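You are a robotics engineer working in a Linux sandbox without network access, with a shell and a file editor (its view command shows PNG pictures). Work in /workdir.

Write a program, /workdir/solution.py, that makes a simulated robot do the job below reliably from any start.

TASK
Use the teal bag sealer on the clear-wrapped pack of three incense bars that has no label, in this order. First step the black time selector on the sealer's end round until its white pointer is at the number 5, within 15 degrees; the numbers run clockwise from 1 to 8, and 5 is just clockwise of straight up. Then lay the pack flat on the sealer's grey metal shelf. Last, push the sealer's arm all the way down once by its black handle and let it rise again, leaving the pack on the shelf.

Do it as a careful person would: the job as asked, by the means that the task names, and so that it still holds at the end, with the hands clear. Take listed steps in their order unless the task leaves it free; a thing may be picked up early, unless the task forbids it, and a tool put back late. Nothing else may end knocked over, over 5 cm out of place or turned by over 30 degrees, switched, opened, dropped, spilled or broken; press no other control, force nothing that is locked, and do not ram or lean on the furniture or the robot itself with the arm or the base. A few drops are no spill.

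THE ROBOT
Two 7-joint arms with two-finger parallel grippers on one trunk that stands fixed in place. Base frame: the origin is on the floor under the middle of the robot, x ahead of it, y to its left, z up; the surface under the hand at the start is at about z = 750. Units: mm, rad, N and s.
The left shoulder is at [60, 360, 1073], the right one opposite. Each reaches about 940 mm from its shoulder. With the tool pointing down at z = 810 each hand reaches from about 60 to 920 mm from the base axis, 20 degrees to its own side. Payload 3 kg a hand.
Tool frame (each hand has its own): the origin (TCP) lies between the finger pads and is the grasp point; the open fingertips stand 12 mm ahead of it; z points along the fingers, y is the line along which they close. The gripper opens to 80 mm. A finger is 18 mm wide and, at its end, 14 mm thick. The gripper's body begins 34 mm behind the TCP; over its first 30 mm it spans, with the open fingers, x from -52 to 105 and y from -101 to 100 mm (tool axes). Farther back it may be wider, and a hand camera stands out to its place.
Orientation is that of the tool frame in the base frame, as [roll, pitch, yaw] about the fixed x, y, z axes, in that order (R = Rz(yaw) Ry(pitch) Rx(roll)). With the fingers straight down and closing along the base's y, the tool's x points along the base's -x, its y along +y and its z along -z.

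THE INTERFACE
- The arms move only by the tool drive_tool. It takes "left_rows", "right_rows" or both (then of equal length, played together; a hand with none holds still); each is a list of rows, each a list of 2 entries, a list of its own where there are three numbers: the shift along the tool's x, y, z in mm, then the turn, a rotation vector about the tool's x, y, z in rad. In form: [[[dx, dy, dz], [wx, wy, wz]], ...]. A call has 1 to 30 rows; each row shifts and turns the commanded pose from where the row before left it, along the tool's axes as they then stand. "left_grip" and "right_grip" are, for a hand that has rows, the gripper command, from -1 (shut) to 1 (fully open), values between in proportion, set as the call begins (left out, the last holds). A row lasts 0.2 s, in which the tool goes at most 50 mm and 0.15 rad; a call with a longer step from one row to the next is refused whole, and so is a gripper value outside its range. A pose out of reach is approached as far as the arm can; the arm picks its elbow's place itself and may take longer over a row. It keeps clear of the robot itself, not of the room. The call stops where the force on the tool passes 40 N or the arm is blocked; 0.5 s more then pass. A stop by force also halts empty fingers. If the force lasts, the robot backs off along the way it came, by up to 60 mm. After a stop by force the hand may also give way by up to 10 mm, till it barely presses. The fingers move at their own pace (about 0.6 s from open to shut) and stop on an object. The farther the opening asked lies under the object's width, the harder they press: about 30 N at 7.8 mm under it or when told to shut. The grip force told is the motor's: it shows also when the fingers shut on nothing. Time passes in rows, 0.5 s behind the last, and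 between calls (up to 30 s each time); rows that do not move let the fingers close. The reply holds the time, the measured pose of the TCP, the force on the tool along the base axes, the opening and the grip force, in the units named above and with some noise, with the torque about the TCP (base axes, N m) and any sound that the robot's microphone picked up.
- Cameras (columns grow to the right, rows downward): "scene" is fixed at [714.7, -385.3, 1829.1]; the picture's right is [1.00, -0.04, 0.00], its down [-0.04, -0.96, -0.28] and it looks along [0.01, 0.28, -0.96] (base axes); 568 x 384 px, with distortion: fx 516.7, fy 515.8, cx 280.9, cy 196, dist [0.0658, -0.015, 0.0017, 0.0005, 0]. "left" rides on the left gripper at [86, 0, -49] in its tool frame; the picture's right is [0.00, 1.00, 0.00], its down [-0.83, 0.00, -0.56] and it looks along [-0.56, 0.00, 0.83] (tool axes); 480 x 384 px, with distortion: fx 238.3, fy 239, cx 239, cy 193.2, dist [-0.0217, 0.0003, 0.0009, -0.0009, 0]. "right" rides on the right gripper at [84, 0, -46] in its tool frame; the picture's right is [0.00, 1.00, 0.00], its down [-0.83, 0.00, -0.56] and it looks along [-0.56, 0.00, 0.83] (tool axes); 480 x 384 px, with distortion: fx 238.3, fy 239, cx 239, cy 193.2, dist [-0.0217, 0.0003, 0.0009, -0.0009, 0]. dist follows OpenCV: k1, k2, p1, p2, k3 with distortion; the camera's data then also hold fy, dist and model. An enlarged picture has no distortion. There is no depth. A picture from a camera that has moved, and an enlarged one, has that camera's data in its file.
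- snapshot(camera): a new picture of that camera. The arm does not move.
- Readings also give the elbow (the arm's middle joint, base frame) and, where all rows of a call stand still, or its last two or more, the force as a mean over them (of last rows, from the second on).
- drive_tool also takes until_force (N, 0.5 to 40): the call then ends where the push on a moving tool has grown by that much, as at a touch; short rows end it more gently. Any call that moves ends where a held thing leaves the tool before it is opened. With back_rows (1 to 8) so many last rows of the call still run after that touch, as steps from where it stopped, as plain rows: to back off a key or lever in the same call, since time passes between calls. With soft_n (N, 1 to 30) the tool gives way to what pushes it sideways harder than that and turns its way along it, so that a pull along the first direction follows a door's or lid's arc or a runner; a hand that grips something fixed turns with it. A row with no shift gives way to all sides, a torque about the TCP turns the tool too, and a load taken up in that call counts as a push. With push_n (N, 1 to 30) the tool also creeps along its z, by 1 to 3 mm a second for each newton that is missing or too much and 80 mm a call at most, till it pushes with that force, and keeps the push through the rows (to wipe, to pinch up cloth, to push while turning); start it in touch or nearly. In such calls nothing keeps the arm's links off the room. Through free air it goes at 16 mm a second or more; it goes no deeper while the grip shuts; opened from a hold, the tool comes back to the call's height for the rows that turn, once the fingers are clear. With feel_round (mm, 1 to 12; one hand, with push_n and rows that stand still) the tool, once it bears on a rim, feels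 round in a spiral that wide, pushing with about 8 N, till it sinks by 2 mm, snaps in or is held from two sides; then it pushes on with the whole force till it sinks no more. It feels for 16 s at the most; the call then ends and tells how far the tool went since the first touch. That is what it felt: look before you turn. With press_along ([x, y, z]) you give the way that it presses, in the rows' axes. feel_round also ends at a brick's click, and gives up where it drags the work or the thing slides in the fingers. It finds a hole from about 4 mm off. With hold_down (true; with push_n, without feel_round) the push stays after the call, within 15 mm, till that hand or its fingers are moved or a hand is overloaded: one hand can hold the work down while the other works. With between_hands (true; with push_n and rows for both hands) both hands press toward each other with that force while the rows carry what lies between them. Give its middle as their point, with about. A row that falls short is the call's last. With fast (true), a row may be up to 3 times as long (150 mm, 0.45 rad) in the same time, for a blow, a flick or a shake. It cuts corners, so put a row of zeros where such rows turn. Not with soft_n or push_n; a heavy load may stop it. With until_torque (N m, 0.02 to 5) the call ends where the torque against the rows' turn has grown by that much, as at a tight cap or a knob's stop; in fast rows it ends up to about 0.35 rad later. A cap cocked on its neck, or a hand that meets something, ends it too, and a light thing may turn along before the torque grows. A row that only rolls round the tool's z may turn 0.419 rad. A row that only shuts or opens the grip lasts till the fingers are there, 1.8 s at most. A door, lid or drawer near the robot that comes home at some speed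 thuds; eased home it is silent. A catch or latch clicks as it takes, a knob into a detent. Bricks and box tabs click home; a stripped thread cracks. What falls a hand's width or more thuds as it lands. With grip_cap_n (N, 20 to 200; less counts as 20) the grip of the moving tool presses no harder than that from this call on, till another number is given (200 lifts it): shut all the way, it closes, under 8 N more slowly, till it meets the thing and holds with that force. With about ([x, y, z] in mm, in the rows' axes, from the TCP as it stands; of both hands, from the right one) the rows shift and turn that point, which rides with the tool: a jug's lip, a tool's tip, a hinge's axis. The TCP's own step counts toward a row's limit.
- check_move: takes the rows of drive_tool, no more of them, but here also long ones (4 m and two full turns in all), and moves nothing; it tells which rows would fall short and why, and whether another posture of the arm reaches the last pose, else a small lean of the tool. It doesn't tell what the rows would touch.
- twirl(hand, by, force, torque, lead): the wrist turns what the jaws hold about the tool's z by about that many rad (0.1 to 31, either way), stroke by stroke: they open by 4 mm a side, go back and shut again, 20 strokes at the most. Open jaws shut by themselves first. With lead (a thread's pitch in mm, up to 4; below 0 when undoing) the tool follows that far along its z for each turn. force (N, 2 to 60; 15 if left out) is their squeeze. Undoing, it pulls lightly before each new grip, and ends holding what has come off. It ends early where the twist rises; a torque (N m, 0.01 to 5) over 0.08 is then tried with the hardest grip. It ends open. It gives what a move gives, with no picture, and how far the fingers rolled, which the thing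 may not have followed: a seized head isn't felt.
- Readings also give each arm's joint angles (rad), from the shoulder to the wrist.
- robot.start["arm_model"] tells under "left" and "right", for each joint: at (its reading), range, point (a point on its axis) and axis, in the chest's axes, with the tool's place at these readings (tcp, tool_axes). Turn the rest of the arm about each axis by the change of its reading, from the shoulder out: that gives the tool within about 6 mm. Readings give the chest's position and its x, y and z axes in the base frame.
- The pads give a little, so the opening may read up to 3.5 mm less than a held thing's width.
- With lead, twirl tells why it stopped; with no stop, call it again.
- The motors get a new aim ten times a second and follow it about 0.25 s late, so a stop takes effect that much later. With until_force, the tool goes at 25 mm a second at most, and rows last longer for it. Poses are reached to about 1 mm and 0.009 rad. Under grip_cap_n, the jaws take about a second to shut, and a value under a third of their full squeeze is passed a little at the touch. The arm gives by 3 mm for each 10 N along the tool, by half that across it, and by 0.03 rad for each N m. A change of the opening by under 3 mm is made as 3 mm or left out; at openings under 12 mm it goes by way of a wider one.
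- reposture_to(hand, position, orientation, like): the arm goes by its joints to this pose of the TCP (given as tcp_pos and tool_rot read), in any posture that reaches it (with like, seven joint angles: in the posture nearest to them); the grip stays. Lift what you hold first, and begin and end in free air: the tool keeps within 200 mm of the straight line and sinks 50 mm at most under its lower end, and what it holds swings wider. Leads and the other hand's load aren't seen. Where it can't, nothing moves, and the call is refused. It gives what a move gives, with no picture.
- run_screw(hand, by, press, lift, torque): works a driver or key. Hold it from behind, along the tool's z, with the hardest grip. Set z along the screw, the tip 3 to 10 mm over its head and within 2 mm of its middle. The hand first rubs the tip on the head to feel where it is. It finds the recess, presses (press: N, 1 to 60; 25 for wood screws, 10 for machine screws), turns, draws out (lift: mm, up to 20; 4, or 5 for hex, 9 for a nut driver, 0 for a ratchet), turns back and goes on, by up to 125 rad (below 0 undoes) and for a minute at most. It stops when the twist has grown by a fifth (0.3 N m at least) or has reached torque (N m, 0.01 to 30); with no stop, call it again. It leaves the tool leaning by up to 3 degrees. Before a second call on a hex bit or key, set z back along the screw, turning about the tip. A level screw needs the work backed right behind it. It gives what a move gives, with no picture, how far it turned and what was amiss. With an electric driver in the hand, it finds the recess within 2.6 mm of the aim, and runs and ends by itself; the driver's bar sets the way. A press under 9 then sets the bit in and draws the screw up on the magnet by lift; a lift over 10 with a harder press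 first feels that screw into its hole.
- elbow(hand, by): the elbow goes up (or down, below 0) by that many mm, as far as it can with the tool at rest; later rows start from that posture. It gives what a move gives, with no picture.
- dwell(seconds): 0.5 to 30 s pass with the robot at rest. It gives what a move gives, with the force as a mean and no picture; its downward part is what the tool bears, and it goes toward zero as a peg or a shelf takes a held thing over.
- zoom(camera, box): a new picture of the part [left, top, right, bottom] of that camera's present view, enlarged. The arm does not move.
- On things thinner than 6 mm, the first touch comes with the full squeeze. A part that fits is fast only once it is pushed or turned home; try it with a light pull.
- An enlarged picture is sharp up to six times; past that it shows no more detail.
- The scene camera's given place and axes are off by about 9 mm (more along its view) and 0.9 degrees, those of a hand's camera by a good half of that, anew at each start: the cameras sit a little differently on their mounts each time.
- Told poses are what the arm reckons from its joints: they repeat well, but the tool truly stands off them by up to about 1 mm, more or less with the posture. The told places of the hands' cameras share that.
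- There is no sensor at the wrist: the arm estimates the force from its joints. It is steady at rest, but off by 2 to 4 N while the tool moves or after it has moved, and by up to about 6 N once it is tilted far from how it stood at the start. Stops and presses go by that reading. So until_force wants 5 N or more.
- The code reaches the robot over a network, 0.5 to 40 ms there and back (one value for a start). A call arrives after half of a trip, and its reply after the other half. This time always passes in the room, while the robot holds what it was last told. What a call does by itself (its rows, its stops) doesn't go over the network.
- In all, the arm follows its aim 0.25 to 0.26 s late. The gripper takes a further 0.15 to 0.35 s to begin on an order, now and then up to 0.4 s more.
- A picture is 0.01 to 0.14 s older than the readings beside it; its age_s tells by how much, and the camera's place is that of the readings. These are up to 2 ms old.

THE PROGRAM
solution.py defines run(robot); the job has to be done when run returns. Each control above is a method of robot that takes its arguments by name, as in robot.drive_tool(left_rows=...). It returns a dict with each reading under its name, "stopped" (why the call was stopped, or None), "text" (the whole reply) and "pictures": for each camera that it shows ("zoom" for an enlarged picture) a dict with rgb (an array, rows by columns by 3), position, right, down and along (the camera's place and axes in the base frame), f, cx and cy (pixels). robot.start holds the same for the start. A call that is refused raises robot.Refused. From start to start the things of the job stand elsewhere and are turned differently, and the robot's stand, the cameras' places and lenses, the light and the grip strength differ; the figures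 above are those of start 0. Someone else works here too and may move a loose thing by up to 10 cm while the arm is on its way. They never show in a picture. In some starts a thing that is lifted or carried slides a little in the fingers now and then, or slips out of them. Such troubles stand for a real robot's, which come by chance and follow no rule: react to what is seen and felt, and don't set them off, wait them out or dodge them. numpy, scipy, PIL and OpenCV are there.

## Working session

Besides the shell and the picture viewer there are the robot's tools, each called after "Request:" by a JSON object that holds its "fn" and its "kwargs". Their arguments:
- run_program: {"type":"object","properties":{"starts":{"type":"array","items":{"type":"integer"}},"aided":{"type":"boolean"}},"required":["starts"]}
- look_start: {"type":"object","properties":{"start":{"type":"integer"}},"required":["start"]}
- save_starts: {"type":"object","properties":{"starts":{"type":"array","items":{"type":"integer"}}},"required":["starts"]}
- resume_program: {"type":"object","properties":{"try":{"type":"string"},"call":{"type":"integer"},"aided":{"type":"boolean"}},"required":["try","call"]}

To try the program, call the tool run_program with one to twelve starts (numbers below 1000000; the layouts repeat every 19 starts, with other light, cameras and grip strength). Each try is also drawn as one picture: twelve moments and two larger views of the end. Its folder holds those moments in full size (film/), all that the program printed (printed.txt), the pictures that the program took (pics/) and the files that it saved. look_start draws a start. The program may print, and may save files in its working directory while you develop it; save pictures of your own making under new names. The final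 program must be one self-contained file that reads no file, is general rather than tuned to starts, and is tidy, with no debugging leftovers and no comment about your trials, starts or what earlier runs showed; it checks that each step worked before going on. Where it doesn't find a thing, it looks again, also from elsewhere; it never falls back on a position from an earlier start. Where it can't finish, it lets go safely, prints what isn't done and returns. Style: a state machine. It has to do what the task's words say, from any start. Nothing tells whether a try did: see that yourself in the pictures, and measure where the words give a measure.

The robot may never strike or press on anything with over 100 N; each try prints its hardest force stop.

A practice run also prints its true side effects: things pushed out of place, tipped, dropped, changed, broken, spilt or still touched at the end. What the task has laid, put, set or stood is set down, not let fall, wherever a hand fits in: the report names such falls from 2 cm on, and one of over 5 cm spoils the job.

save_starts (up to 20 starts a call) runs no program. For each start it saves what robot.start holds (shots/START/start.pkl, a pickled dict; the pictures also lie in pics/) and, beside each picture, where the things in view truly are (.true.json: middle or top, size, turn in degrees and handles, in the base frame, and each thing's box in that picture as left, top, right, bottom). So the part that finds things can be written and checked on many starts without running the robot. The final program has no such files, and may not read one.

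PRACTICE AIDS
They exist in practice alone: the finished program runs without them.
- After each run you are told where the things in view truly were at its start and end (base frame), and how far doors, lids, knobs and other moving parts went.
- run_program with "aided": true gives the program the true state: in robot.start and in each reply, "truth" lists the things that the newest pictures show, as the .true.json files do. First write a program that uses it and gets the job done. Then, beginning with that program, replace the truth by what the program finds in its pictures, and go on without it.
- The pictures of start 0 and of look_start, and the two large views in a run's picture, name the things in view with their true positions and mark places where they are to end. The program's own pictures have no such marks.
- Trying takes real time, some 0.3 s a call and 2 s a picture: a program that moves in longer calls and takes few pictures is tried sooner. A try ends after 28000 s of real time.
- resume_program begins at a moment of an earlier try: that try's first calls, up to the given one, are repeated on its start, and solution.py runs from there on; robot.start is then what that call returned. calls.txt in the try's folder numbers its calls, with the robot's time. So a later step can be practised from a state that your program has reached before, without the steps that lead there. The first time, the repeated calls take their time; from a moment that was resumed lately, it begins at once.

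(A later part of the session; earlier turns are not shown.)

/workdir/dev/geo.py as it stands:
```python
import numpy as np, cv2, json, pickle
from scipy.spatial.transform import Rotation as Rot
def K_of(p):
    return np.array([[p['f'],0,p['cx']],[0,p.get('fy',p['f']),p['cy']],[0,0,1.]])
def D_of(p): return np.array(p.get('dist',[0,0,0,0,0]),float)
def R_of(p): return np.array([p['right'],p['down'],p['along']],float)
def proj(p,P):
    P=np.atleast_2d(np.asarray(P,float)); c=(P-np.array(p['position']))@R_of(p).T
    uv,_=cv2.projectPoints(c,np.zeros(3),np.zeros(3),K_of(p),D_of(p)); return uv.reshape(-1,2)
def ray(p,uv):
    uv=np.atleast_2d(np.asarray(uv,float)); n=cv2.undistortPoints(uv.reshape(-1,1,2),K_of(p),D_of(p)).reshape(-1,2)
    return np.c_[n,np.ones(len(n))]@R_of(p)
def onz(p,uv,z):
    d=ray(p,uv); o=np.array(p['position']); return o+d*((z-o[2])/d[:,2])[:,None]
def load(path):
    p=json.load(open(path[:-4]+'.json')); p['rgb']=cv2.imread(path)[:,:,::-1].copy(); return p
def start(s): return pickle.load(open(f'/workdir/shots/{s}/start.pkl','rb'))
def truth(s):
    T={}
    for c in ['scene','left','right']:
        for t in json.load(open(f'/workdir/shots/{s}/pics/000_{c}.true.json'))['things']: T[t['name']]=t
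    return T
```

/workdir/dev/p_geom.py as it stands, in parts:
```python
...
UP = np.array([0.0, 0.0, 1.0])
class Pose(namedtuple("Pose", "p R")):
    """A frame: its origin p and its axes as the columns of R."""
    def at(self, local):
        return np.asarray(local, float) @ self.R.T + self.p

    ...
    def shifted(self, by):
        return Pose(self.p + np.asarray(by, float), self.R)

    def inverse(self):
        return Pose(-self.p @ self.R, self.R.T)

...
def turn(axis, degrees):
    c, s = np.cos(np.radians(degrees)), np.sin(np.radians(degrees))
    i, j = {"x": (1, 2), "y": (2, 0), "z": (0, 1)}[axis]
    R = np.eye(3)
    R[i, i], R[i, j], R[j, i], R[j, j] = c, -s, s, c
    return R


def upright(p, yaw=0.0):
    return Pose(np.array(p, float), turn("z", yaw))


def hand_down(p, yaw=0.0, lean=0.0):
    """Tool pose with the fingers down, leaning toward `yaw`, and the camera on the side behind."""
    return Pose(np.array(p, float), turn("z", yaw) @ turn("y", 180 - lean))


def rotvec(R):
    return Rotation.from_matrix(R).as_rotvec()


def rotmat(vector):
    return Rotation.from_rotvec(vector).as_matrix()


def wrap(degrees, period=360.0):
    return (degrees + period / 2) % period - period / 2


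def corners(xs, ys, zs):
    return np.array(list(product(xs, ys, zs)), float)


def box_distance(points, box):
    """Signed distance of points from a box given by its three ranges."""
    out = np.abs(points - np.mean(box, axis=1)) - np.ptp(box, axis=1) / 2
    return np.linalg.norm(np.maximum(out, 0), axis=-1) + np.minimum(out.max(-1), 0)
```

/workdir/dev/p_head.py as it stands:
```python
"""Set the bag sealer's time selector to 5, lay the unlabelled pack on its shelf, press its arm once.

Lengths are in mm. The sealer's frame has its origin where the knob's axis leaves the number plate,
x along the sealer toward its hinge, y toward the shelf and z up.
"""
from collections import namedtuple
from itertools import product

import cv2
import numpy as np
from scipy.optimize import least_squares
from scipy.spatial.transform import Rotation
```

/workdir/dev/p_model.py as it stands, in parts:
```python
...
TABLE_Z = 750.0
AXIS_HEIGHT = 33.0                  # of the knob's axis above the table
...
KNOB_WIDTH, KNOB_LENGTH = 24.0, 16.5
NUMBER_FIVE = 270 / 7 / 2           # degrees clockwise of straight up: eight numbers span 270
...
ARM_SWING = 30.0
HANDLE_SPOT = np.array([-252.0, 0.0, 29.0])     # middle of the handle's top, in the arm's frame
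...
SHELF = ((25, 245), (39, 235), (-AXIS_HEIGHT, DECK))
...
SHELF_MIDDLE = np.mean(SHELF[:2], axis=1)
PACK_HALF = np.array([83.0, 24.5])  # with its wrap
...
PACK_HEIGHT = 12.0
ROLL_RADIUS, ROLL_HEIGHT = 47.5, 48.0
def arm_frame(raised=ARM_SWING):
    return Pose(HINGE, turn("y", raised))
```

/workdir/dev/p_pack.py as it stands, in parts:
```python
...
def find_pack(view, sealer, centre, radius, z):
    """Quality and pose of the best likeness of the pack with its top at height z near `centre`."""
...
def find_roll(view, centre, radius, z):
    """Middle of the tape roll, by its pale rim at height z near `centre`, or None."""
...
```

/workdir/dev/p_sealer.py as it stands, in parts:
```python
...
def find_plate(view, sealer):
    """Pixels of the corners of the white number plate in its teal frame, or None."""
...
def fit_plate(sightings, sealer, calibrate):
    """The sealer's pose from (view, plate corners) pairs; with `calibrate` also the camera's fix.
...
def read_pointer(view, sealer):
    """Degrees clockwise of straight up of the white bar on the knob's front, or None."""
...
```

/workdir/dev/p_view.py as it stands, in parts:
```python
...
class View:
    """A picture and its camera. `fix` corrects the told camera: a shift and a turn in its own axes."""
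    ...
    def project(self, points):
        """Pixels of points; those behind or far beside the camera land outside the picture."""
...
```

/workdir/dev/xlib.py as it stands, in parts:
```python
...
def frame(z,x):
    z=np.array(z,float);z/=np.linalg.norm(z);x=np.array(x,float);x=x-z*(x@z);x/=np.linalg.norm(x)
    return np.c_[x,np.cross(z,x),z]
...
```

```bash
cd /workdir/dev; cat > p_arm.py <<'E'
# ---------------------------------------------------------------- the arm

class Trouble(Exception):
    """A step didn't go as it should."""


def steps(start, poses, step, spin):
    """Straight stretches from `start` through `poses`, cut to at most `step` mm and `spin` rad."""
    path = []
    for goal in poses:
        shift, rotation = goal.p - start.p, rotvec(start.R.T @ goal.R)
        count = max(1, int(np.ceil(max(np.linalg.norm(shift) / step, np.linalg.norm(rotation) / spin))))
        shares = np.arange(1, count + 1)[:, None] / count
        path += map(Pose, start.p + shares * shift, start.R @ rotmat(shares * rotation))
        start = goal
    return path


def gap(a, b):
    """Millimetres and degrees between two poses."""
    return np.linalg.norm(a.p - b.p), np.degrees(np.linalg.norm(rotvec(a.R.T @ b.R)))


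class Chain:
    """An arm's joints, to foresee the postures that a path of the tool leads to."""

    def __init__(self, model, chest):
        self.at = np.array(model["at"])
        self.low, self.high = np.transpose(model["range"])
        self.points = chest.at(model["point"])
        self.axes = np.array(model["axis"]) @ chest.R.T
        self.tool = chest * Pose(np.array(model["tcp"]), np.transpose(model["tool_axes"]))
        self.shoulder, self.wrist = self.points[0], self.tool.local(self.points[5])

    def place(self, joints):
        """The tool's pose, and each joint's point and axis."""
        R, p, points, axes = np.eye(3), np.zeros(3), [], []
        for point, axis, rotation in zip(self.points, self.axes, rotmat(self.axes * (joints - self.at)[:, None])):
            points.append(R @ point + p)
            axes.append(R @ axis)
            R = R @ rotation
            p = points[-1] - R @ point
        return Pose(p, R) * self.tool, np.array(points), np.array(axes)

    def follow(self, joints, goal):
        """The least change of the joints that takes the tool to a pose close by."""
        for _ in range(3):
            tool, points, axes = self.place(joints)
            J = np.hstack([np.cross(axes, tool.p - points) / 1000, axes]).T
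            error = np.r_[(goal.p - tool.p) / 1000, rotvec(goal.R @ tool.R.T)]
            joints = np.clip(joints + J.T @ np.linalg.solve(J @ J.T + 1e-5 * np.eye(6), error), self.low, self.high)
        return joints

    def spare_reach(self, tool):
        """Roughly how much farther the wrist could go from the shoulder, with the tool at this pose."""
        x, y, z = tool.local(self.shoulder)
        return 710 - np.hypot(np.hypot(x, y) - np.hypot(*self.wrist[:2]), z - self.wrist[2])


class Arm:
    """One arm with its gripper and camera. Rows build on the commanded pose, which `aim` tracks."""

    def __init__(self, robot, side):
        self.robot, self.side, start = robot, side, robot.start
        chest = Pose(np.array(start["chest position"], float), np.transpose(start["chest axes"]))
        self.chain = Chain(start["arm_model"][side], chest)
        self.read(start)
        self.aim = self.pose
        self.lens, self.lens_tool = View(start["pictures"][side]), self.pose
        self.camera_fix = None

    def read(self, reply):
        told = {key: np.array(reply[f"{self.side}_{key}"], float)
                for key in ("tcp_pos", "tool_rot", "joint angles", "gripper_width")}
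        self.pose = Pose(told["tcp_pos"], Rotation.from_euler("xyz", told["tool_rot"]).as_matrix())
        self.joints, self.opening = told["joint angles"], float(told["gripper_width"])
        return reply["stopped"]

    def move(self, poses, step=40.0, spin=0.12, rest=0, **options):
        """Take the tool through these poses. Returns why it was stopped, or None."""
        path = [self.aim] + steps(self.aim, poses, step, spin)
        path += path[-1:] * rest
        rows = [[a.local(b.p).tolist(), rotvec(a.R.T @ b.R).tolist()] for a, b in zip(path, path[1:])]
        for first in range(0, len(rows), 30):
            stopped = self.read(self.robot.drive_tool(**{f"{self.side}_rows": rows[first:first + 30]}, **options))
            if stopped:
                self.aim = self.pose
                return stopped
        self.aim = path[-1]
        return None

    def go(self, poses, **options):
        """Move through free air and come to rest on the last pose."""
        for _ in range(2):
            stopped = self.move(poses, rest=2, **options)
            if stopped:
                raise Trouble(f"the {self.side} hand was stopped: {stopped}")
            distance, angle = gap(self.pose, self.aim)
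            if distance < 1.6 and angle < 1.0:
                return
            self.aim, poses = self.pose, poses[-1:]
        if distance > 5 or angle > 3:
            raise Trouble(f"the {self.side} hand fell short by {distance:.0f} mm")

    def grip(self, opening):
        """Set the fingers this far apart. Returns the opening that they reach."""
        self.move([self.aim], **{f"{self.side}_grip": opening / 40 - 1})
        return self.opening

    def look(self):
        return View(self.robot.snapshot(camera=self.side)["pictures"][self.side], self.camera_fix)

    def zoom(self, point, width):
        """An enlarged view, about `width` mm across, round this point."""
        point = self.lens_tool.at(self.pose.local(point))
        half = width / 2 * self.lens.focal[0] / self.lens.eye.local(point)[2] * self.lens.size / self.lens.size[0]
        half = np.clip(half, self.lens.size / 12, self.lens.size / 2)
        middle = np.clip(self.lens.project(point), half, self.lens.size - half)
        box = [int(edge) for edge in np.r_[middle - half, middle + half]]
        return View(self.robot.zoom(camera=self.side, box=box)["pictures"]["zoom"], self.camera_fix)


E
cat > p_plan.py <<'E'
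# ---------------------------------------------------------------- planning

def box_points(box, spacing=18.0):
    points = corners(*(np.linspace(lo, hi, int(np.ceil((hi - lo) / spacing)) + 1) for lo, hi in box))
    return points[box_distance(points, box) > -1e-6]


HAND = np.vstack([box_points(box) for box in (
    ((-21, 21), (-102, 102), (-50, -34)),       # body
    ((-32, 32), (-102, 102), (-100, -50)),
    ((-53, 106), (-26, 26), (-83, -45)),        # camera and its bracket
    ((-45, 45), (-45, 45), (-250, -100)))])     # wrist
OPEN_HAND = np.vstack([HAND, box_points(((-10, 10), (-56, 56), (-34, -6)))])
SHUT_HAND = np.vstack([HAND, box_points(((-10, 10), (-22, 22), (-34, -6)))])
PACK_TOP = box_points((*zip(-PACK_HALF, PACK_HALF), (0, 0)))
FOREARM = np.linspace(0, 1, 5)[:, None]         # from the elbow to the wrist
FOREARM_RADIUS = np.linspace(130, 100, 5)
HAND_GAP = 7.0
AMPLE = 10.0                                    # a margin that needs no bettering

Transfer = namedtuple("Transfer", "route grip lift carry release")
Slide = namedtuple("Slide", "route contact shift")


def fingertip_down(p, yaw, lean):
    """Tool pose that puts the lowest edge of the fingertips at p."""
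    hand = hand_down(p, yaw, lean)
    return hand.shifted(-hand.R @ [8.5 * np.sign(lean), 0, 12])


def crossings(start, goal):
    """The straight way between two poses, with the hand turning the short or the long way round."""
    short = rotvec(goal.R @ start.R.T)
    yield [goal]
    if abs(short[2]) > 0.5:
        yield [Pose(start.p + t * (goal.p - start.p),
                    turn("z", -360 * np.sign(short[2]) * t) @ rotmat(t * short) @ start.R)
               for t in np.linspace(0, 1, 7)[1:]]


def cheapest(options, judge, least_margin=0.0):
    """Of (cost, option) pairs, what `judge` makes of the cheapest; a small margin adds to the cost."""
    best, lowest = None, np.inf
    for cost, option in sorted(options, key=lambda pair: pair[0]):
        if cost >= lowest:
            break
        margin, result = judge(option)
        total = cost + max(0.0, AMPLE - margin) / 3
        if margin > least_margin and total < lowest:
            best, lowest = result, total
    return best


class Room:
    """The sealer, the wall behind it and the tape roll, and the ways that keep an arm clear of them."""

    def __init__(self, sealer):
        self.sealer, self.roll = sealer, None

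    @property
    def table(self):
        return self.sealer.p[2] - AXIS_HEIGHT

    @property
    def shelf(self):
        return self.sealer.p[2] + DECK

    def distance(self, points):
        """From each point to the nearest thing that stands on the table, or the wall."""
        local = self.sealer.local(points)
        in_arm = arm_frame().local(local)
        found = [box_distance(local, box) for box in (BODY, HINGE_BLOCK, SHELF)]
        found += [box_distance(in_arm, box) for box in (ARM_BAR, HANDLE)] + [local[:, 1] - WALL_Y]
        if self.roll is not None:
            beside = np.linalg.norm(points[:, :2] - self.roll, axis=1) - ROLL_RADIUS
            found.append(np.hypot(np.maximum(beside, 0), np.maximum(points[:, 2] - self.table - ROLL_HEIGHT, 0)))
        return np.min(found, axis=0)

    def clearance(self, tool, shape):
        points = tool.at(shape)
        return min(self.distance(points).min(), points[:, 2].min() - self.table) - HAND_GAP

    def shelf_margin(self, pack):
        """How far inside the shelf's edges the whole pack is, seen from above."""
        outline = self.sealer.local(pack.at(PACK_TOP))[:, :2]
        return -box_distance(outline, SHELF[:2]).max()

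    def foresee(self, chain, joints, poses, shape=None):
        """The least margin on this path, in mm, to the arm's limits and the room; and its last posture."""
        least = np.inf
        for pose in steps(chain.place(joints)[0], poses, 25, 0.1):
            joints = chain.follow(joints, pose)
            tool, points, _ = chain.place(joints)
            free_angle = min(np.min(joints - chain.low), np.min(chain.high - joints), joints[3] - 0.6) - 0.1
            forearm = self.distance(points[3] + FOREARM * (points[5] - points[3])) - FOREARM_RADIUS
            least = min(least, 150 * free_angle, forearm.min(), 30 - 10 * np.linalg.norm(tool.p - pose.p),
                        np.inf if shape is None else self.clearance(pose, shape))
            if least < -40:
                break
        return least, joints

    def route(self, chain, joints, start, goal, shape, onward=()):
        """Margin, poses and last posture of the better way to `goal`, judged with the poses after it."""
        best = None
        for poses in crossings(start, goal):
            margin, after = self.foresee(chain, joints, poses + list(onward), shape)
            if best is None or margin > best[0]:
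                best = margin, poses, after
            if margin > AMPLE:
                break
        return best

    def grips(self, chain, pack):
        """Costs and poses, in the pack's frame, of the grips that leave the hand clear and in reach."""
        for yaw, along, lean in product((0, 180), range(-45, 46, 15), (0, 8, -8, 16, -16)):
            grip = fingertip_down([along, 0, 2.5 - PACK_HEIGHT], yaw, lean)
            if min(chain.spare_reach(pack * grip), self.clearance(pack * grip, OPEN_HAND)) > 0:
                yield abs(along) / 15 + abs(lean) / 7, grip

    def places(self, pack):
        """Costs and poses of the pack lying well within the shelf."""
        for x, y, yaw in product((135, 115, 95, 75), (137, 155, 173), range(0, 360, 15)):
            place = self.sealer * upright([x, y, DECK + PACK_HEIGHT], yaw)
            margin = self.shelf_margin(place)
            if margin > 12:
                yield (np.hypot(*([x, y] - SHELF_MIDDLE)) / 40 + max(0.0, 24 - margin) / 12
                       + abs(wrap(place.yaw - pack.yaw)) / 120), place

    def plan_transfer(self, arm, pack):
        """How to take the pack from where it lies to the shelf, or None."""
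        chain, grips, approaches = arm.chain, list(self.grips(arm.chain, pack)), {}
        lift = UP * max(self.shelf + PACK_HEIGHT + 30 - pack.p[2], 60)

        def judge(option):
            number, place = option
            grip = grips[number][1]
            grasp, release = pack * grip, place * grip
            if chain.spare_reach(release) < 0 or self.clearance(release, OPEN_HAND) < 0:
                return -1, None
            hover = grasp.shifted(lift)
            if number not in approaches:
                approaches[number] = self.route(chain, arm.joints, arm.aim, hover, OPEN_HAND, [grasp, hover])
            margin, route, joints = approaches[number]
            if margin < 0:
                return margin, None
            laden = np.vstack([OPEN_HAND, grip.local(PACK_TOP + 8 * UP)])
            carry_margin, carry, _ = self.route(chain, joints, hover, release.shifted(30 * UP), laden,
                                                [release, release.shifted(70 * UP)])
            return min(margin, carry_margin), Transfer(route, grip, lift, carry, release)

        return cheapest([(grip_cost + place_cost, (number, place)) for place_cost, place in self.places(pack)
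                         for number, (grip_cost, _) in enumerate(grips)], judge)

    def plan_slide(self, arm, pack):
        """How to draw the pack under a fingertip to where it is easy to grip, or None."""
        chain, shifts = arm.chain, []
        for length, heading in product((30, 60, 90, 130, 170), range(0, 360, 30)):
            shift = turn("z", heading)[:, 0] * length
            grasp = pack.shifted(shift) * fingertip_down([0, 0, -PACK_HEIGHT], 0, 0)
            swept = [self.distance(pack.shifted(t * shift).at(PACK_TOP)).min() for t in np.linspace(0, 1, 6)]
            on_shelf = pack.p[2] > self.shelf
            if (min(chain.spare_reach(grasp), self.clearance(grasp, np.vstack([OPEN_HAND, OPEN_HAND * [-1, 1, 1]]))) > 12
                    and min(swept) > min(swept[0], 10) - 1 and (not on_shelf or self.shelf_margin(pack.shifted(shift)) > 0)):
                shifts.append((length / 40 + self.sealer.local(grasp.p)[1] / 200, shift))

        def judge(option):
            contact, shift = option
            hover, end = contact.shifted(80 * UP), contact.shifted(shift)
            if min(chain.spare_reach(contact), self.clearance(contact, SHUT_HAND), self.clearance(end, SHUT_HAND)) < 0:
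                return -1, None
            margin, route, _ = self.route(chain, arm.joints, arm.aim, hover, SHUT_HAND, [contact, end, end.shifted(80 * UP)])
            return margin, Slide(route, contact, shift)

        facing = np.degrees(np.arctan2(*(pack.p - chain.shoulder)[1::-1]))
        contacts = [(abs(along) / 20 + abs(lean) / 12 + abs(yaw) / 90, fingertip_down(pack.at([along, 0, 0]), facing + yaw, lean))
                    for along, yaw, lean in product((0, -25, 25, -50, 50), range(-90, 181, 30), (0, 12, 22, -12, -24, -36))]
        return cheapest([(contact_cost + shift_cost, (contact, shift)) for contact_cost, contact in contacts
                         for shift_cost, shift in sorted(shifts, key=lambda pair: pair[0])[:5]], judge)


E
cat > t11.py <<'E'
import pickle,time,sys
from geo import start,truth
exec(''.join(open(f'/workdir/dev/p_{n}.py').read() for n in ('head','geom','model','view','sealer','pack','arm','plan')))
np.set_printoptions(precision=2,suppress=True,linewidth=200)
class R: pass
for s in map(int,sys.argv[1:]):
    r=R();r.start=start(s);T=truth(s);d=T['sealer time dial'];S=upright(d['pivot'],np.degrees(np.arctan2(d['axis'][1],d['axis'][0])));pk=T['unlabelled incense pack']
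    arm=Arm(r,'right' if S.p[1]<0 else 'left');room=Room(S);room.roll=S.at([-163,439,0])[:2]
    P=upright(np.array(pk['centre'])+[0,0,6],pk['yaw']+90)
    sv=S*hand_down([-160,300,300])
    m,arm.joints=room.foresee(arm.chain,arm.joints,[sv],OPEN_HAND);arm.aim=sv
    t=time.time();pl=room.plan_transfer(arm,P);t=time.time()-t
    if pl is None:
        t2=time.time();sl=room.plan_slide(arm,P);print(s,f'{m:.0f} {t:.1f}s slide {time.time()-t2:.1f}s',sl and (P.local(sl.contact.p),sl.contact.R[:,2],sl.shift));continue
    place=S.inverse()*pl.release*pl.grip.inverse()
    print(s,f'{m:.0f} {t:.1f}s grip',pl.grip.p,pl.grip.R[:,2],'place',place.p,round(place.yaw),'turn',round(wrap(place.yaw+S.yaw-P.yaw)),len(pl.route),len(pl.carry))
E
OMP_NUM_THREADS=1 python3 t11.py $(seq 0 18)
```

```text
0 30 1.0s grip [10.14  0.    4.38] [-0.28  0.   -0.96] place [135. 155.  41.] 180 turn 6 1 1
1 30 1.0s grip [45.  -0.   2.5] [-0.  0. -1.] place [135. 137.  41.] 165 turn -16 1 1
2 30 0.5s grip [ 0.  -0.   2.5] [-0.  0. -1.] place [ 75. 137.  41.] 90 turn 105 1 6
3 20 5.5s grip [-0.   0.   2.5] [ 0.  0. -1.] place [135. 173.  41.] 0 turn -93 1 1
4 30 11.0s grip [-15.    0.    2.5] [ 0.  0. -1.] place [135. 173.  41.] 180 turn -8 6 1
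5 30 16.7s grip [-45.   -0.    2.5] [-0.  0. -1.] place [135. 137.  41.] -135 turn -17 1 1
6 30 0.1s slide 0.1s None
7 30 1.2s grip [-0.   0.   2.5] [ 0.  0. -1.] place [ 95. 137.  41.] -90 turn 179 1 6
8 30 8.4s grip [-0.   0.   2.5] [ 0.  0. -1.] place [135. 173.  41.] 0 turn -96 1 1
9 30 0.0s slide 0.1s None
10 30 2.5s grip [-15.   -0.    2.5] [-0.  0. -1.] place [135. 173.  41.] 180 turn -5 1 1
11 30 3.9s grip [-0.   0.   2.5] [ 0.  0. -1.] place [135. 173.  41.] 180 turn 54 1 1
12 30 1.1s grip [-0.   0.   2.5] [ 0.  0. -1.] place [135. 173.  41.] 0 turn 4 1 1
13 30 4.5s grip [-30.    0.    2.5] [ 0.  0. -1.] place [135. 137.  41.] -30 turn -124 1 1
14 30 13.8s grip [ 0.  -0.   2.5] [-0.  0. -1.] place [135. 137.  41.] 0 turn -9 1 1
15 30 1.9s grip [-40.14   0.     4.38] [ 0.28  0.   -0.96] place [135. 137.  41.] 0 turn -75 1 1
16 30 14.1s grip [-0.   0.   2.5] [ 0.  0. -1.] place [135. 173.  41.] 0 turn -150 1 1
17 30 12.0s grip [-0.   0.   2.5] [ 0.  0. -1.] place [135. 173.  41.] 0 turn -138 1 1
18 30 2.9s grip [-15.   -0.    2.5] [-0.  0. -1.] place [ 75. 137.  41.] 90 turn -89 1 1
```

```bash
cd /workdir/dev; cat > p_plan.py <<'E'
# ---------------------------------------------------------------- planning

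def box_points(box, spacing=18.0):
    points = corners(*(np.linspace(lo, hi, int(np.ceil((hi - lo) / spacing)) + 1) for lo, hi in box))
    return points[box_distance(points, box) > -1e-6]


HAND = np.vstack([box_points(box) for box in (
    ((-21, 21), (-102, 102), (-50, -34)),       # body
    ((-32, 32), (-102, 102), (-100, -50)),
    ((-53, 106), (-26, 26), (-83, -45)),        # camera and its bracket
    ((-45, 45), (-45, 45), (-250, -100)))])     # wrist
OPEN_HAND = np.vstack([HAND, box_points(((-10, 10), (-56, 56), (-34, -6)))])
SHUT_HAND = np.vstack([HAND, box_points(((-10, 10), (-22, 22), (-34, -6)))])
PACK_TOP = box_points((*zip(-PACK_HALF, PACK_HALF), (0, 0)))
HAND_GAP, FOREARM_GAP = 11.0, 80.0              # kept to things, from the hand's skin and the forearm's axis
ELBOW_WALL_GAP, WRIST_WALL_GAP = 130.0, 105.0
TIP_GAP = 2.5                                   # under the fingertips when they grip the pack

Way = namedtuple("Way", "margin poses joints")
Transfer = namedtuple("Transfer", "approach grip lift carry place")
Slide = namedtuple("Slide", "approach contact shift")


def fingertips_at(p, yaw, lean):
    """Tool pose that puts the lowest edge of the fingertips at p."""
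    hand = hand_down(p, yaw, lean)
    return hand.shifted(-hand.R @ [8.5 * np.sign(lean), 0, 12])


def crossings(start, goal):
    """The straight way between two poses, with the hand turning the short, then the long way round."""
    short = rotvec(goal.R @ start.R.T)
    yield [goal]
    if abs(short[2]) > 0.5:
        yield [Pose(start.p + t * (goal.p - start.p),
                    turn("z", -360 * np.sign(short[2]) * t) @ rotmat(t * short) @ start.R)
               for t in np.linspace(0, 1, 7)[1:]]


def by_cost(options):
    return [option[1:] for option in sorted(options, key=lambda option: option[0])]


class Room:
    """The sealer, the wall behind it and the tape roll, and the ways that keep an arm clear of them."""

    def __init__(self, sealer):
        self.sealer, self.roll = sealer, None

    @property
    def table(self):
        return self.sealer.p[2] - AXIS_HEIGHT

    @property
    def shelf(self):
        return self.sealer.p[2] + DECK

    def distance(self, points):
        """From the nearest of these points to the wall or a thing that stands on the table."""
        local = self.sealer.local(points)
        found = [box_distance(local[:, None], (BODY, HINGE_BLOCK, SHELF)),
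                 box_distance(arm_frame().local(local)[:, None], (ARM_BAR, HANDLE)), local[:, 1] - WALL_Y]
        if self.roll is not None:
            beside = np.linalg.norm(points[:, :2] - self.roll, axis=1) - ROLL_RADIUS
            found.append(np.hypot(np.maximum(beside, 0), np.maximum(points[:, 2] - self.table - ROLL_HEIGHT, 0)))
        return min(distances.min() for distances in found)

    def clearance(self, tool, shape):
        points = tool.at(shape)
        return min(self.distance(points), points[:, 2].min() - self.table) - HAND_GAP

    def fits(self, chain, tool, shape):
        return chain.spare_reach(tool) > 0 and self.clearance(tool, shape) > 0

    def shelf_margin(self, pack):
        """How far inside the shelf's edges the whole pack is, seen from above."""
        return -box_distance(self.sealer.local(pack.at(PACK_TOP))[:, :2], SHELF[:2]).max()

    def foresee(self, chain, joints, poses, shape=None):
        """The way through these poses, with its least margin in mm to the arm's limits and the room."""
        least = np.inf
        for pose in steps(chain.place(joints)[0], poses, 25, 0.1):
            joints = chain.follow(joints, pose)
            tool, points, _ = chain.place(joints)
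            elbow, wrist = points[3], points[5]
            free_angle = min(np.min(joints - chain.low), np.min(chain.high - joints), joints[3] - 0.6) - 0.1
            to_wall = self.sealer.local([elbow, wrist])[:, 1] - WALL_Y - (ELBOW_WALL_GAP, WRIST_WALL_GAP)
            least = min(least, 150 * free_angle, 40 - 15 * np.linalg.norm(tool.p - pose.p), to_wall.min(),
                        self.distance(np.linspace(elbow, wrist, 8)) - FOREARM_GAP,
                        np.inf if shape is None else self.clearance(pose, shape))
            if least < -40:
                break
        return Way(least, poses, joints)

    def way(self, chain, joints, goal, shape, onward=()):
        """The better of the crossings to `goal`, judged together with the poses that follow it."""
        ways = []
        for poses in crossings(chain.place(joints)[0], goal):
            ways.append(self.foresee(chain, joints, poses + list(onward), shape)._replace(poses=poses))
            if ways[-1].margin > 0:
                break
        return max(ways, key=lambda way: way.margin)

    def grips(self, chain, pack):
        """Costs and poses, in the pack's frame, of the grips that leave the hand clear and in reach."""
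        for yaw, along, lean in product((0, 180), range(-45, 46, 15), (0, 8, -8, 16, -16)):
            grip = fingertips_at([along, 0, TIP_GAP - PACK_HEIGHT], yaw, lean)
            if self.fits(chain, pack * grip, OPEN_HAND):
                yield abs(along) / 15 + abs(lean) / 7, grip

    def places(self, pack):
        """Costs and poses of the pack lying well within the shelf."""
        for x, y, yaw in product((135, 115, 95, 75), (137, 155, 173), range(0, 360, 15)):
            place = self.sealer * upright([x, y, DECK + PACK_HEIGHT], yaw)
            margin = self.shelf_margin(place)
            if margin > 12:
                yield (np.hypot(*([x, y] - SHELF_MIDDLE)) / 40 + max(0.0, 24 - margin) / 12
                       + abs(wrap(place.yaw - pack.yaw)) / 120), place

    def plan_transfer(self, chain, joints, pack):
        """How to take the pack from where it lies to the shelf, or None."""
        lift = UP * max(self.shelf + PACK_HEIGHT + 30 - pack.p[2], 60)
        grips, places, approaches = list(self.grips(chain, pack)), list(self.places(pack)), {}
        for number, grip, place in by_cost((grip_cost + place_cost, number, grip, place) for place_cost, place in places
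                                           for number, (grip_cost, grip) in enumerate(grips)):
            grasp, release = pack * grip, place * grip
            if number not in approaches:
                hover = grasp.shifted(lift)
                approaches[number] = self.way(chain, joints, hover, OPEN_HAND, [grasp, hover])
            approach = approaches[number]
            if approach.margin > 0 and all(self.fits(chain, release.shifted(z * UP), OPEN_HAND) for z in (0, 70)):
                laden = np.vstack([OPEN_HAND, grip.local(PACK_TOP + 8 * UP)])
                carry = self.way(chain, approach.joints, release.shifted(30 * UP), laden,
                                 [release, release.shifted(70 * UP)])
                if carry.margin > 0:
                    return Transfer(approach.poses, grip, lift, carry.poses, place)
        return None

    def easy_shifts(self, chain, pack):
        """Costs and shifts that take the pack, touching nothing, to where its middle is easy to grip."""
        either_way = np.vstack([OPEN_HAND, OPEN_HAND * [-1, 1, 1]])
        for length, heading in product((30, 60, 90, 130, 170), range(0, 360, 30)):
            shift = turn("z", heading)[:, 0] * length
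            grasp = pack.shifted(shift) * fingertips_at([0, 0, -4], 0, 0)
            passing = [self.distance(pack.shifted(t * shift).at(PACK_TOP)) for t in np.linspace(0, 1, 6)]
            supported = pack.p[2] < self.shelf or self.shelf_margin(pack.shifted(shift)) > 0
            if (supported and min(passing) > min(passing[0], 10) - 1
                    and min(chain.spare_reach(grasp), self.clearance(grasp, either_way)) > 14):
                yield length / 40 + np.linalg.norm(self.sealer.local(grasp.p)[:2] - (-80, 300)) / 60, shift

    def plan_slide(self, chain, joints, pack):
        """How to draw the pack under a fingertip to where it can be gripped, or None."""
        facing = np.degrees(np.arctan2(*(pack.p - chain.shoulder)[1::-1]))
        shifts = sorted(self.easy_shifts(chain, pack), key=lambda option: option[0])[:6]
        contacts = [(abs(along) / 20 + abs(lean) / 12 + abs(yaw) / 90,
                     fingertips_at(pack.at([along, 0, 0]), facing + yaw, lean))
                    for along, yaw, lean in product((0, -25, 25, -50, 50), range(-90, 181, 30), (0, 12, 22, -12, -24, -36))]
        for contact, shift in by_cost((contact_cost + shift_cost, contact, shift) for contact_cost, contact in contacts
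                                      for shift_cost, shift in shifts):
            end = contact.shifted(shift)
            if self.fits(chain, contact, SHUT_HAND) and self.fits(chain, end, SHUT_HAND):
                approach = self.way(chain, joints, contact.shifted(80 * UP), SHUT_HAND, [contact, end, end.shifted(80 * UP)])
                if approach.margin > 0:
                    return Slide(approach.poses, contact, shift)
        return None


E
python3 - <<'E'
s=open('p_geom.py').read()
s=s.replace('''    """Signed distance of points from a box given by its three ranges."""
    out = np.abs(points - np.mean(box, axis=1)) - np.ptp(box, axis=1) / 2
''','''    """Signed distance of points from a box, or boxes, given by the range along each axis."""
    box = np.asarray(box, float)
    out = np.maximum(box[..., 0] - points, points - box[..., 1])
''')
open('p_geom.py','w').write(s)
s=open('t11.py').read()
s=s.replace("m,arm.joints=room.foresee","m,_,arm.joints=room.foresee").replace("(arm,P)","(arm.chain,arm.joints,P)").replace("pl.release*pl.grip.inverse()","pl.place").replace("pl.route","pl.approach")
open('t11.py','w').write(s)
E
OMP_NUM_THREADS=1 python3 t11.py $(seq 0 18)
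```

```text
0 40 1.0s grip [10.14  0.    4.38] [-0.28  0.   -0.96] place [135. 137.  41.] 165 turn -9 1 1
1 40 0.2s grip [45.   0.   2.5] [ 0.  0. -1.] place [135. 137.  41.] 165 turn -16 6 1
2 40 1.1s grip [-0.   0.   2.5] [ 0.  0. -1.] place [ 75. 137.  41.] -90 turn -75 1 1
3 16 0.4s grip [-0.   0.   2.5] [ 0.  0. -1.] place [135. 137.  41.] 30 turn -63 1 1
4 40 0.2s grip [-0.   0.   2.5] [ 0.  0. -1.] place [135. 137.  41.] -150 turn 22 6 1
5 40 0.3s grip [-51.75   0.     3.57] [-0.14  0.   -0.99] place [135. 137.  41.] -150 turn -32 1 1
6 40 0.0s slide 0.1s (array([-0.41, -5.8 , 13.51]), array([ 0.17,  0.11, -0.98]), array([ -85.  , -147.22,    0.  ]))
7 40 1.2s grip [-0.   0.   2.5] [ 0.  0. -1.] place [ 95. 137.  41.] -90 turn 179 1 6
8 40 0.4s grip [-0.   0.   2.5] [ 0.  0. -1.] place [135. 137.  41.] 30 turn -66 1 1
9 40 0.0s slide 0.1s (array([-0., -0., 12.]), array([ 0.,  0., -1.]), array([ 30.  , -51.96,   0.  ]))
10 40 0.3s grip [-15.   -0.    2.5] [-0.  0. -1.] place [135. 137.  41.] -165 turn 10 1 1
11 40 0.2s grip [-0.   0.   2.5] [ 0.  0. -1.] place [135. 137.  41.] 135 turn 9 1 1
12 40 0.2s grip [-0.   0.   2.5] [ 0.  0. -1.] place [135. 137.  41.] 30 turn 34 1 1
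13 40 0.5s grip [-30.    0.    2.5] [ 0.  0. -1.] place [135. 137.  41.] -15 turn -109 1 1
14 40 0.3s grip [-30.    0.    2.5] [ 0.  0. -1.] place [135. 137.  41.] -15 turn -24 1 1
15 40 0.0s slide 0.1s (array([ 0.,  0., 12.]), array([ 0.,  0., -1.]), array([ 30.  , -51.96,   0.  ]))
16 40 0.5s grip [-0.   0.   2.5] [ 0.  0. -1.] place [135. 155.  41.] 165 turn 15 1 1
17 40 0.5s grip [-0.   0.   2.5] [ 0.  0. -1.] place [135. 155.  41.] 165 turn 27 1 1
18 40 0.9s grip [-15.   -0.    2.5] [-0.  0. -1.] place [ 95. 137.  41.] 90 turn -89 1 1
```

```bash
cd /workdir/dev; python3 - <<'E'
s=open('p_plan.py').read()
s=s.replace('''            if self.fits(chain, pack * grip, OPEN_HAND):
                yield abs(along) / 15 + abs(lean) / 7, grip
''','''            if self.fits(chain, pack * grip, OPEN_HAND):
                twist = wrap(pack.yaw + yaw - chain.facing(pack.p))
                yield abs(along) / 15 + abs(lean) / 7 + abs(twist) / 150, grip
''').replace('''        facing = np.degrees(np.arctan2(*(pack.p - chain.shoulder)[1::-1]))
''','').replace("facing + yaw, lean))\n                    for","chain.facing(pack.p) + yaw, lean))\n                    for")
open('p_plan.py','w').write(s)
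s=open('p_arm.py').read()
s=s.replace('''    def spare_reach(self''','''    def facing(self, point):
        """The yaw from the shoulder toward a point."""
        return np.degrees(np.arctan2(point[1] - self.shoulder[1], point[0] - self.shoulder[0]))

    def spare_reach(self''')
open('p_arm.py','w').write(s)
E
cat > p_job.py <<'E'
# ---------------------------------------------------------------- the job

TIMER, PACK, PRESS = "set the time selector to 5", "lay the pack on the shelf", "press the sealer's arm"

# Places of the hand in the sealer's frame.
OVER_SEALER = hand_down([-70, 0, 300], 0, 5)
OVER_KNOB = hand_down([-60, 0, 150], 0, 15)
OVER_TABLE = hand_down([-160, 300, 300])
KNOB_LEAN, KNOB_ROLL, STROKE = 19.0, -12.0, 30.0    # strokes keep the hand rolled away from the wall
KNOB_OPENING, PACK_OPENING, WIDE_OPEN = 40.0, 72.0, 80.0
TOUCH = 8.0                                     # N
PACK_SEEN = 0.05                                # the least quality that counts as the pack


def before_knob(yaw=0.0, roll=0.0):
    return Pose(np.zeros(3), turn("z", yaw) @ turn("x", roll)) * hand_down([-55, 0, 35], 0, KNOB_LEAN)


def on_knob(roll, back=0.0):
    return Pose(np.zeros(3), turn("x", roll)) * hand_down([-KNOB_LENGTH - 1 - back, 0, 2], 0, KNOB_LEAN)


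def on_handle(raised, above=0.0):
    return fingertips_at(arm_frame(raised).at(HANDLE_SPOT + above * UP), 0, 15)


class Job:
    """A state machine: each state is a method that returns the next one, or None at the end."""

    TRIES = 8

    def __init__(self, robot):
        self.robot = robot
        self.arms = [Arm(robot, side) for side in ("left", "right")]
        self.arm = self.room = self.pack = self.plan = None
        self.holding = False
        self.done = dict.fromkeys((TIMER, PACK, PRESS), False)
        self.visits = Counter()

    def run(self):
        state = self.find_sealer
        while state is not None:
            self.visits[state.__name__] += 1
            if self.visits[state.__name__] > self.TRIES:
                state = self.give_up
            try:
                state = state()
            except (Trouble, self.robot.Refused) as trouble:
                print(f"{state.__name__}: {trouble}")
                state = None if state == self.give_up else self.recover
        missing = [step for step, done in self.done.items() if not done]
        print("Not done: " + "; ".join(missing) if missing else "Done.")

    # -- moving and looking

    def at_sealer(self, poses):
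        return [self.room.sealer * pose for pose in poses]

    def travel(self, goal, arm=None):
        arm = arm or self.arm
        way = self.room.way(arm.chain, arm.joints, goal, OPEN_HAND)
        arm.go(way.poses)

    def scene(self):
        return View(self.robot.snapshot(camera="scene")["pictures"]["scene"])

    def sight_plate(self):
        view = self.arm.zoom(self.room.sealer.p, 110)
        pixels = find_plate(view, self.room.sealer)
        if pixels is None:
            raise Trouble("the number plate isn't where it should be")
        return view, pixels

    def recheck_sealer(self, view):
        """Follow the sealer if this view shows that it has been moved. Tells whether it has."""
        found = find_sealer([view], self.room.sealer.p[2], self.room.sealer)
        if found is None:
            raise Trouble("the sealer isn't in view")
        distance, angle = gap(found, self.room.sealer)
        if distance > 10 or angle > 3:
            self.room.sealer = found
            return True
        return False

    def spot_pack(self, view, centre, radius):
        """The pack's pose on the table or on the shelf, or None."""
        room = self.room
        levels = [(centre, radius, room.table), (room.sealer.at([*SHELF_MIDDLE, 0]), 160, room.shelf)]
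        found = [find_pack(view, room.sealer, middle, reach, z + PACK_HEIGHT) for middle, reach, z in levels]
        found = [(quality, pack) for quality, pack in found if quality > PACK_SEEN
                 and (pack.p[2] > room.shelf) == (box_distance(room.sealer.local(pack.p)[:2], SHELF[:2]) < 0)]
        return max(found, key=lambda pair: pair[0])[1] if found else None

    # -- states

    def find_sealer(self):
        visit = self.visits["find_sealer"]
        if visit == 1:
            views = [View(picture) for picture in self.robot.start["pictures"].values()]
        else:
            for arm in self.arms:
                arm.go([hand_down(arm.aim.p, arm.chain.facing(arm.aim.p) + (0, 45, -45)[visit % 3])])
            views = [self.scene()] + [arm.look() for arm in self.arms]
        sealer = find_sealer(views, TABLE_Z + AXIS_HEIGHT)
        if sealer is None:
            return self.find_sealer
        self.room = Room(sealer)
        self.arm = min(self.arms, key=lambda arm: np.linalg.norm(arm.chain.shoulder - sealer.p))
        return self.make_room

    def make_room(self):
        """Draw the idle hand back, as far from the work as the wall allows."""
        idle = next(arm for arm in self.arms if arm is not self.arm)
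        outward = np.sign(idle.chain.shoulder[1])
        for yaw in outward * np.arange(10, -51, -15):
            rest = hand_down(idle.chain.shoulder + turn("z", yaw) @ [390, 0, 130], yaw)
            way = self.room.way(idle.chain, idle.joints, rest, OPEN_HAND)
            if way.margin > 0:
                idle.go(way.poses)
                break
        return self.measure_sealer

    def measure_sealer(self):
        """Close in on the number plate; views of it from several sides also correct the camera's place."""
        arm, room = self.arm, self.room
        arm.camera_fix = None
        self.travel(room.sealer * OVER_SEALER)
        sealer = find_sealer([arm.look()], room.sealer.p[2], room.sealer)
        if sealer is None:
            return self.find_sealer
        room.sealer = sealer
        arm.go(self.at_sealer([OVER_KNOB]))
        sightings = [self.sight_plate()]
        room.sealer, _, _ = fit_plate(sightings, room.sealer, calibrate=False)
        for yaw, roll in ((25, 0), (-25, 0), (0, KNOB_ROLL - STROKE / 2)):
            arm.go(self.at_sealer([before_knob(), before_knob(yaw, roll)]), spin=0.1)
            sightings.append(self.sight_plate())
            room.sealer, fix, misfit = fit_plate(sightings, room.sealer, calibrate=len(sightings) > 2)
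        if misfit > 1.2:
            raise Trouble("the views of the number plate don't agree")
        arm.camera_fix = fix
        return self.read_timer

    def read_timer(self):
        arm, room = self.arm, self.room
        arm.go(self.at_sealer([before_knob()]), spin=0.1)
        if arm.opening < WIDE_OPEN - 5:
            arm.grip(WIDE_OPEN)
        view, pixels = self.sight_plate()
        sealer, _, misfit = fit_plate([(view, pixels)], room.sealer, calibrate=False)
        if misfit > 1.2:
            raise Trouble("the number plate doesn't fit its picture")
        if gap(sealer, room.sealer)[0] > 1.5:
            room.sealer = sealer
        pointer = read_pointer(view, sealer)
        if pointer is None:
            raise Trouble("the pointer can't be made out")
        self.to_turn = NUMBER_FIVE - pointer
        if abs(self.to_turn) > 4:
            return self.turn_timer
        self.done[TIMER] = True
        arm.go(self.at_sealer([OVER_KNOB, OVER_SEALER]))
        return self.survey

    def turn_timer(self):
        arm = self.arm
        strokes = int(np.ceil(abs(self.to_turn) / STROKE))
        rolls = KNOB_ROLL + np.linspace(-0.5, 0.5, 11) * self.to_turn / strokes
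        arm.grip(KNOB_OPENING)
        arm.go(self.at_sealer([before_knob(0, rolls[0]), on_knob(rolls[0], 25)]), step=20, spin=0.1)
        for stroke in range(strokes):
            arm.go(self.at_sealer([on_knob(rolls[0])]), step=5, until_force=TOUCH)
            if abs(arm.grip(0) - KNOB_WIDTH) > 4:
                raise Trouble("the fingers missed the knob")
            stopped = arm.move(self.at_sealer(map(on_knob, rolls[1:])), rest=1)
            arm.grip(KNOB_OPENING)
            if stopped:
                raise Trouble(f"the knob didn't turn: {stopped}")
            if stroke < strokes - 1:
                arm.go(self.at_sealer(on_knob(roll, 4) for roll in rolls[::-2]))
        arm.go(self.at_sealer([on_knob(rolls[-1], 25)]), step=10)
        return self.read_timer

    def survey(self):
        """Look over the table and the shelf, and choose what comes next."""
        arm, room = self.arm, self.room
        self.travel(room.sealer * OVER_TABLE)
        view = arm.look()
        self.recheck_sealer(view)
        centre = room.sealer.at([0, 280, 0])
        roll = find_roll(view, centre, 400, room.table + ROLL_HEIGHT)
        room.roll = room.roll if roll is None else roll
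        self.pack = self.spot_pack(view, centre, 420)
        if self.pack is None:
            raise Trouble("the pack isn't in view")
        self.done[PACK] = self.pack.p[2] > room.shelf and room.shelf_margin(self.pack) > 0
        if not self.done[PACK]:
            return self.approach_pack
        return None if self.done[PRESS] else self.press

    def approach_pack(self):
        """Go over the pack and look at it again from there."""
        arm, room = self.arm, self.room
        self.plan = room.plan_transfer(arm.chain, arm.joints, self.pack)
        then = self.pick
        if self.plan is None:
            self.plan, then = room.plan_slide(arm.chain, arm.joints, self.pack), self.slide
        if self.plan is None:
            raise Trouble("the hand can't get at the pack")
        arm.go(self.plan.approach)
        expected, self.pack = self.pack, self.spot_pack(arm.look(), self.pack.p, 130)
        if self.pack is None:
            return self.survey
        self.pack = nearest_way_round(self.pack, expected)
        distance, angle = gap(self.pack, expected)
        return then if distance < 8 and angle < 4 else self.survey

    def slide(self):
        arm, (_, contact, shift) = self.arm, self.plan
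        arm.grip(0)
        arm.go([contact.shifted(15 * UP)], step=20)
        touched = arm.move([contact.shifted(-8 * UP)], step=2, until_force=TOUCH - 2)
        if not touched or arm.pose.p[2] > contact.p[2] + 6:
            raise Trouble("the fingertips missed the top of the pack")
        arm.move([arm.aim.shifted(shift)], step=8, push_n=TOUCH, press_along=list(-UP @ contact.R))
        arm.aim = arm.pose
        arm.go([arm.aim.shifted(80 * UP)], step=20)
        arm.grip(WIDE_OPEN)
        return self.survey

    def pick(self):
        arm, grasp = self.arm, self.pack * self.plan.grip
        arm.grip(PACK_OPENING)
        arm.go([grasp.shifted(self.plan.lift)])
        if arm.move([grasp.shifted(12 * UP)], step=5, until_force=TOUCH) or arm.move([grasp], step=2, rest=1, until_force=TOUCH):
            if arm.pose.p[2] > grasp.p[2] + 3:
                raise Trouble("something is under the hand")
            arm.move([arm.pose.shifted(2 * UP)])
        if abs(arm.grip(0) - 2 * PACK_HALF[1]) > 8:
            raise Trouble("the fingers missed the pack")
        self.holding = True
        return self.carry

    def carry(self):
        arm, (_, grip, lift, carry, place) = self.arm, self.plan
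        arm.go([(self.pack * grip).shifted(lift)], step=15)
        arm.go(carry, step=25, spin=0.1)
        if arm.opening < PACK_HALF[1]:
            raise Trouble("the pack has slipped out")
        return self.lay_down

    def lay_down(self):
        arm, release = self.arm, self.plan.place * self.plan.grip
        arm.move([release.shifted(10 * UP)], step=4, until_force=TOUCH)
        arm.move([release.shifted(-3 * UP)], step=1.2, until_force=TOUCH - 2)
        arm.grip(PACK_OPENING)
        self.holding = False
        arm.go([release.shifted(70 * UP)], step=15)
        arm.grip(WIDE_OPEN)
        return self.survey

    def press(self):
        """Follow the handle's arc with shut fingers, and feel for the end of its way."""
        arm, room = self.arm, self.room
        self.travel(room.sealer * OVER_SEALER)
        self.recheck_sealer(arm.look())
        arm.grip(0)
        arc = [on_handle(raised) for raised in np.linspace(ARM_SWING, 4, 14)]
        bottom = room.sealer * on_handle(0)
        arm.go(self.at_sealer([on_handle(ARM_SWING, 25)]), step=25)
        stopped = arm.move(self.at_sealer(arc), step=9, rest=1)
        if not stopped:
            stopped = arm.move([bottom.shifted(-14 * UP)], step=1.2, until_force=10)
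        self.done[PRESS] = bool(stopped) and abs(arm.pose.p[2] - bottom.p[2]) < 7
        arm.go(self.at_sealer(arc[::-1] + [on_handle(ARM_SWING, 25)]), step=9)
        arm.go(self.at_sealer([OVER_SEALER]))
        arm.grip(WIDE_OPEN)
        return self.survey

    def recover(self):
        raise SystemExit

    def give_up(self):
        return None


def nearest_way_round(pack, like):
    return pack if pack.R[:, 0] @ like.R[:, 0] > 0 else pack * upright([0, 0, 0], 180)


def run(robot):
    Job(robot).run()
E
sed -i 's/from collections import namedtuple/from collections import Counter, namedtuple/' p_head.py
cat > p_dev.py <<'E'


# ---- development logging
import pickle
np.set_printoptions(precision=1, suppress=True, linewidth=220)
LOG = []
class Spy:
    def __init__(s, robot):
        s.r = robot; s.start = robot.start; s.Refused = robot.Refused; s.truth = {t['name']: t for t in robot.start.get('truth') or []}; s.n = 0; s.job = None; s.pics = []
    def __getattr__(s, name):
        def call(**kw):
            rep = getattr(s.r, name)(**kw); s.n += 1
            for t in rep.get('truth') or []: s.truth[t['name']] = t
            if name in ('snapshot', 'zoom'):
                j = s.job
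                s.pics.append((s.n, s.state, list(rep['pictures'].values())[0], dict(s.truth), j.room and tuple(j.room.sealer), j.arm and j.arm.camera_fix))
                LOG.append(f'  {s.n} {name} {kw.get("camera")}')
            elif name != 'check_move':
                h = kw.get('hand') or ('left' if 'left_rows' in kw else 'right')
                opts = {k: v for k, v in kw.items() if not k.endswith('rows')}
                extra = {k: v for k, v in rep.items() if k in ('heard',)}
                LOG.append(f"  {s.n} t={rep['time']} {h[0]} n={len(kw.get(h+'_rows',[]))} {opts} p={rep[h+'_tcp_pos']} F={rep[h+'_wrist_force']} w={rep[h+'_gripper_width']} q={np.round(rep[h+'_joint angles'],2).tolist()} el={np.round(rep[h+'_elbow'])} {rep['stopped'] or ''} {extra or ''}")
                if rep['stopped'] and 'until_force' not in kw or extra: print('   ', s.n, s.state, rep['stopped'], extra)
            return rep
        return call
def run(robot):
    spy = Spy(robot); job = Job(spy); spy.job = job; spy.state = ''
    def wrapstate(name):
        f = getattr(job, name)
        def g():
            spy.state = name; LOG.append(f'== {name}'); STATES.append(f'{name}@{spy.n}')
            try: return f()
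            finally:
                T = spy.truth
                if job.room and 'sealer time dial' in T:
                    d = T['sealer time dial']; S = upright(d['pivot'], np.degrees(np.arctan2(d['axis'][1], d['axis'][0])))
                    LOG.append(f"   sealer err {S.local(job.room.sealer.p)} {wrap(job.room.sealer.yaw-S.yaw):.1f} dial {d['now']} roll {job.room.roll} true {T.get('packing tape roll',{}).get('centre')}")
                if job.pack is not None:
                    k = T.get('unlabelled incense pack', {})
                    LOG.append(f"   pack {job.pack.p} {job.pack.yaw:.1f} local {job.room.sealer.local(job.pack.p)} true {k.get('centre')} {k.get('yaw')} tilt {k.get('tilt')}")
                if name == 'approach_pack' and job.plan is not None: LOG.append('   plan ' + str([getattr(x, 'p', x) if not isinstance(x, list) else len(x) for x in job.plan]))
        g.__name__ = name; setattr(job, name, g)
    STATES = []
    names = [n for n, f in Job.__dict__.items() if callable(f)]
    for n in names[names.index('find_sealer'):]: wrapstate(n)
    try: job.run()
    except SystemExit: print('exit')
    finally:
        print(' '.join(STATES)); open('log.txt', 'w').write('\n'.join(LOG) + '\n'); pickle.dump(spy.pics, open('pics.pkl', 'wb'))
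E
cat > build.sh <<'E'
#!/bin/bash
cd /workdir/dev
cat p_head.py p_geom.py p_model.py p_view.py p_sealer.py p_pack.py p_arm.py p_plan.py p_job.py > final.py
if [ "$1" = dev ]; then cat final.py p_dev.py > ../solution.py; else cp final.py ../solution.py; fi
python3 -m py_compile ../solution.py && rm -rf ../__pycache__
E
chmod +x build.sh; ./build.sh dev
```

```text
(no output)
```

Request:
{"fn": "run_program", "kwargs": {"starts": [3], "aided": true}}

```text
start 3: the program ran to its end; ended at 63 s after 41 calls; force stops 0; side effects: sealer arm was not taken as far as it goes; picture: runs/007_start3/film.png
truly, at the start (base frame, mm): sealer time dial middle [642.0, -310.0, 783.0], turned to 38.6 degrees (shut 0.0, open 270.0); unlabelled incense pack middle [585.0, 47.0, 756.0], turned 3.0 degrees; sealer shelf top [785.0, -205.0, 812.0], turned -90.0 degrees; sealer arm middle [804.0, -310.0, 917.0], turned to -0.0 degrees (shut 0.0, open 30.0); packing tape roll middle [487.0, 129.0, 774.0], turned -90.0 degrees; new cellophane bag middle [538.0, -75.0, 750.0]
truly, at the end (base frame, mm): sealer time dial middle [642.0, -311.0, 783.0], turned to 157.5 degrees (shut 0.0, open 270.0); unlabelled incense pack middle [585.0, 47.0, 756.0], turned 3.0 degrees; sealer shelf top [785.0, -206.0, 812.0], turned -90.0 degrees; sealer arm middle [804.0, -311.0, 917.0], turned to -0.0 degrees (shut 0.0, open 30.0); packing tape roll middle [487.0, 129.0, 774.0], turned -90.0 degrees; new cellophane bag middle [538.0, -75.0, 750.0]; new cellophane bag middle [538.0, -155.0, 750.0]; resin lump middle [501.0, 265.0, 752.0], turned -39.0 degrees
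truly, parts that move: sealer time dial turns from 0 (shut) to 270 (open) degrees: 38.6 at the start, 38.6 to 157.5 on the way, 157.5 at the end; sealer arm turns from 0 (shut) to 30 (open) degrees: -0 at the start, -0 to -0 on the way, -0 at the end
survey: the sealer isn't in view
exit
find_sealer@0 make_room@0 measure_sealer@1 read_timer@11 turn_timer@13 read_timer@35 survey@39 recover@41
```

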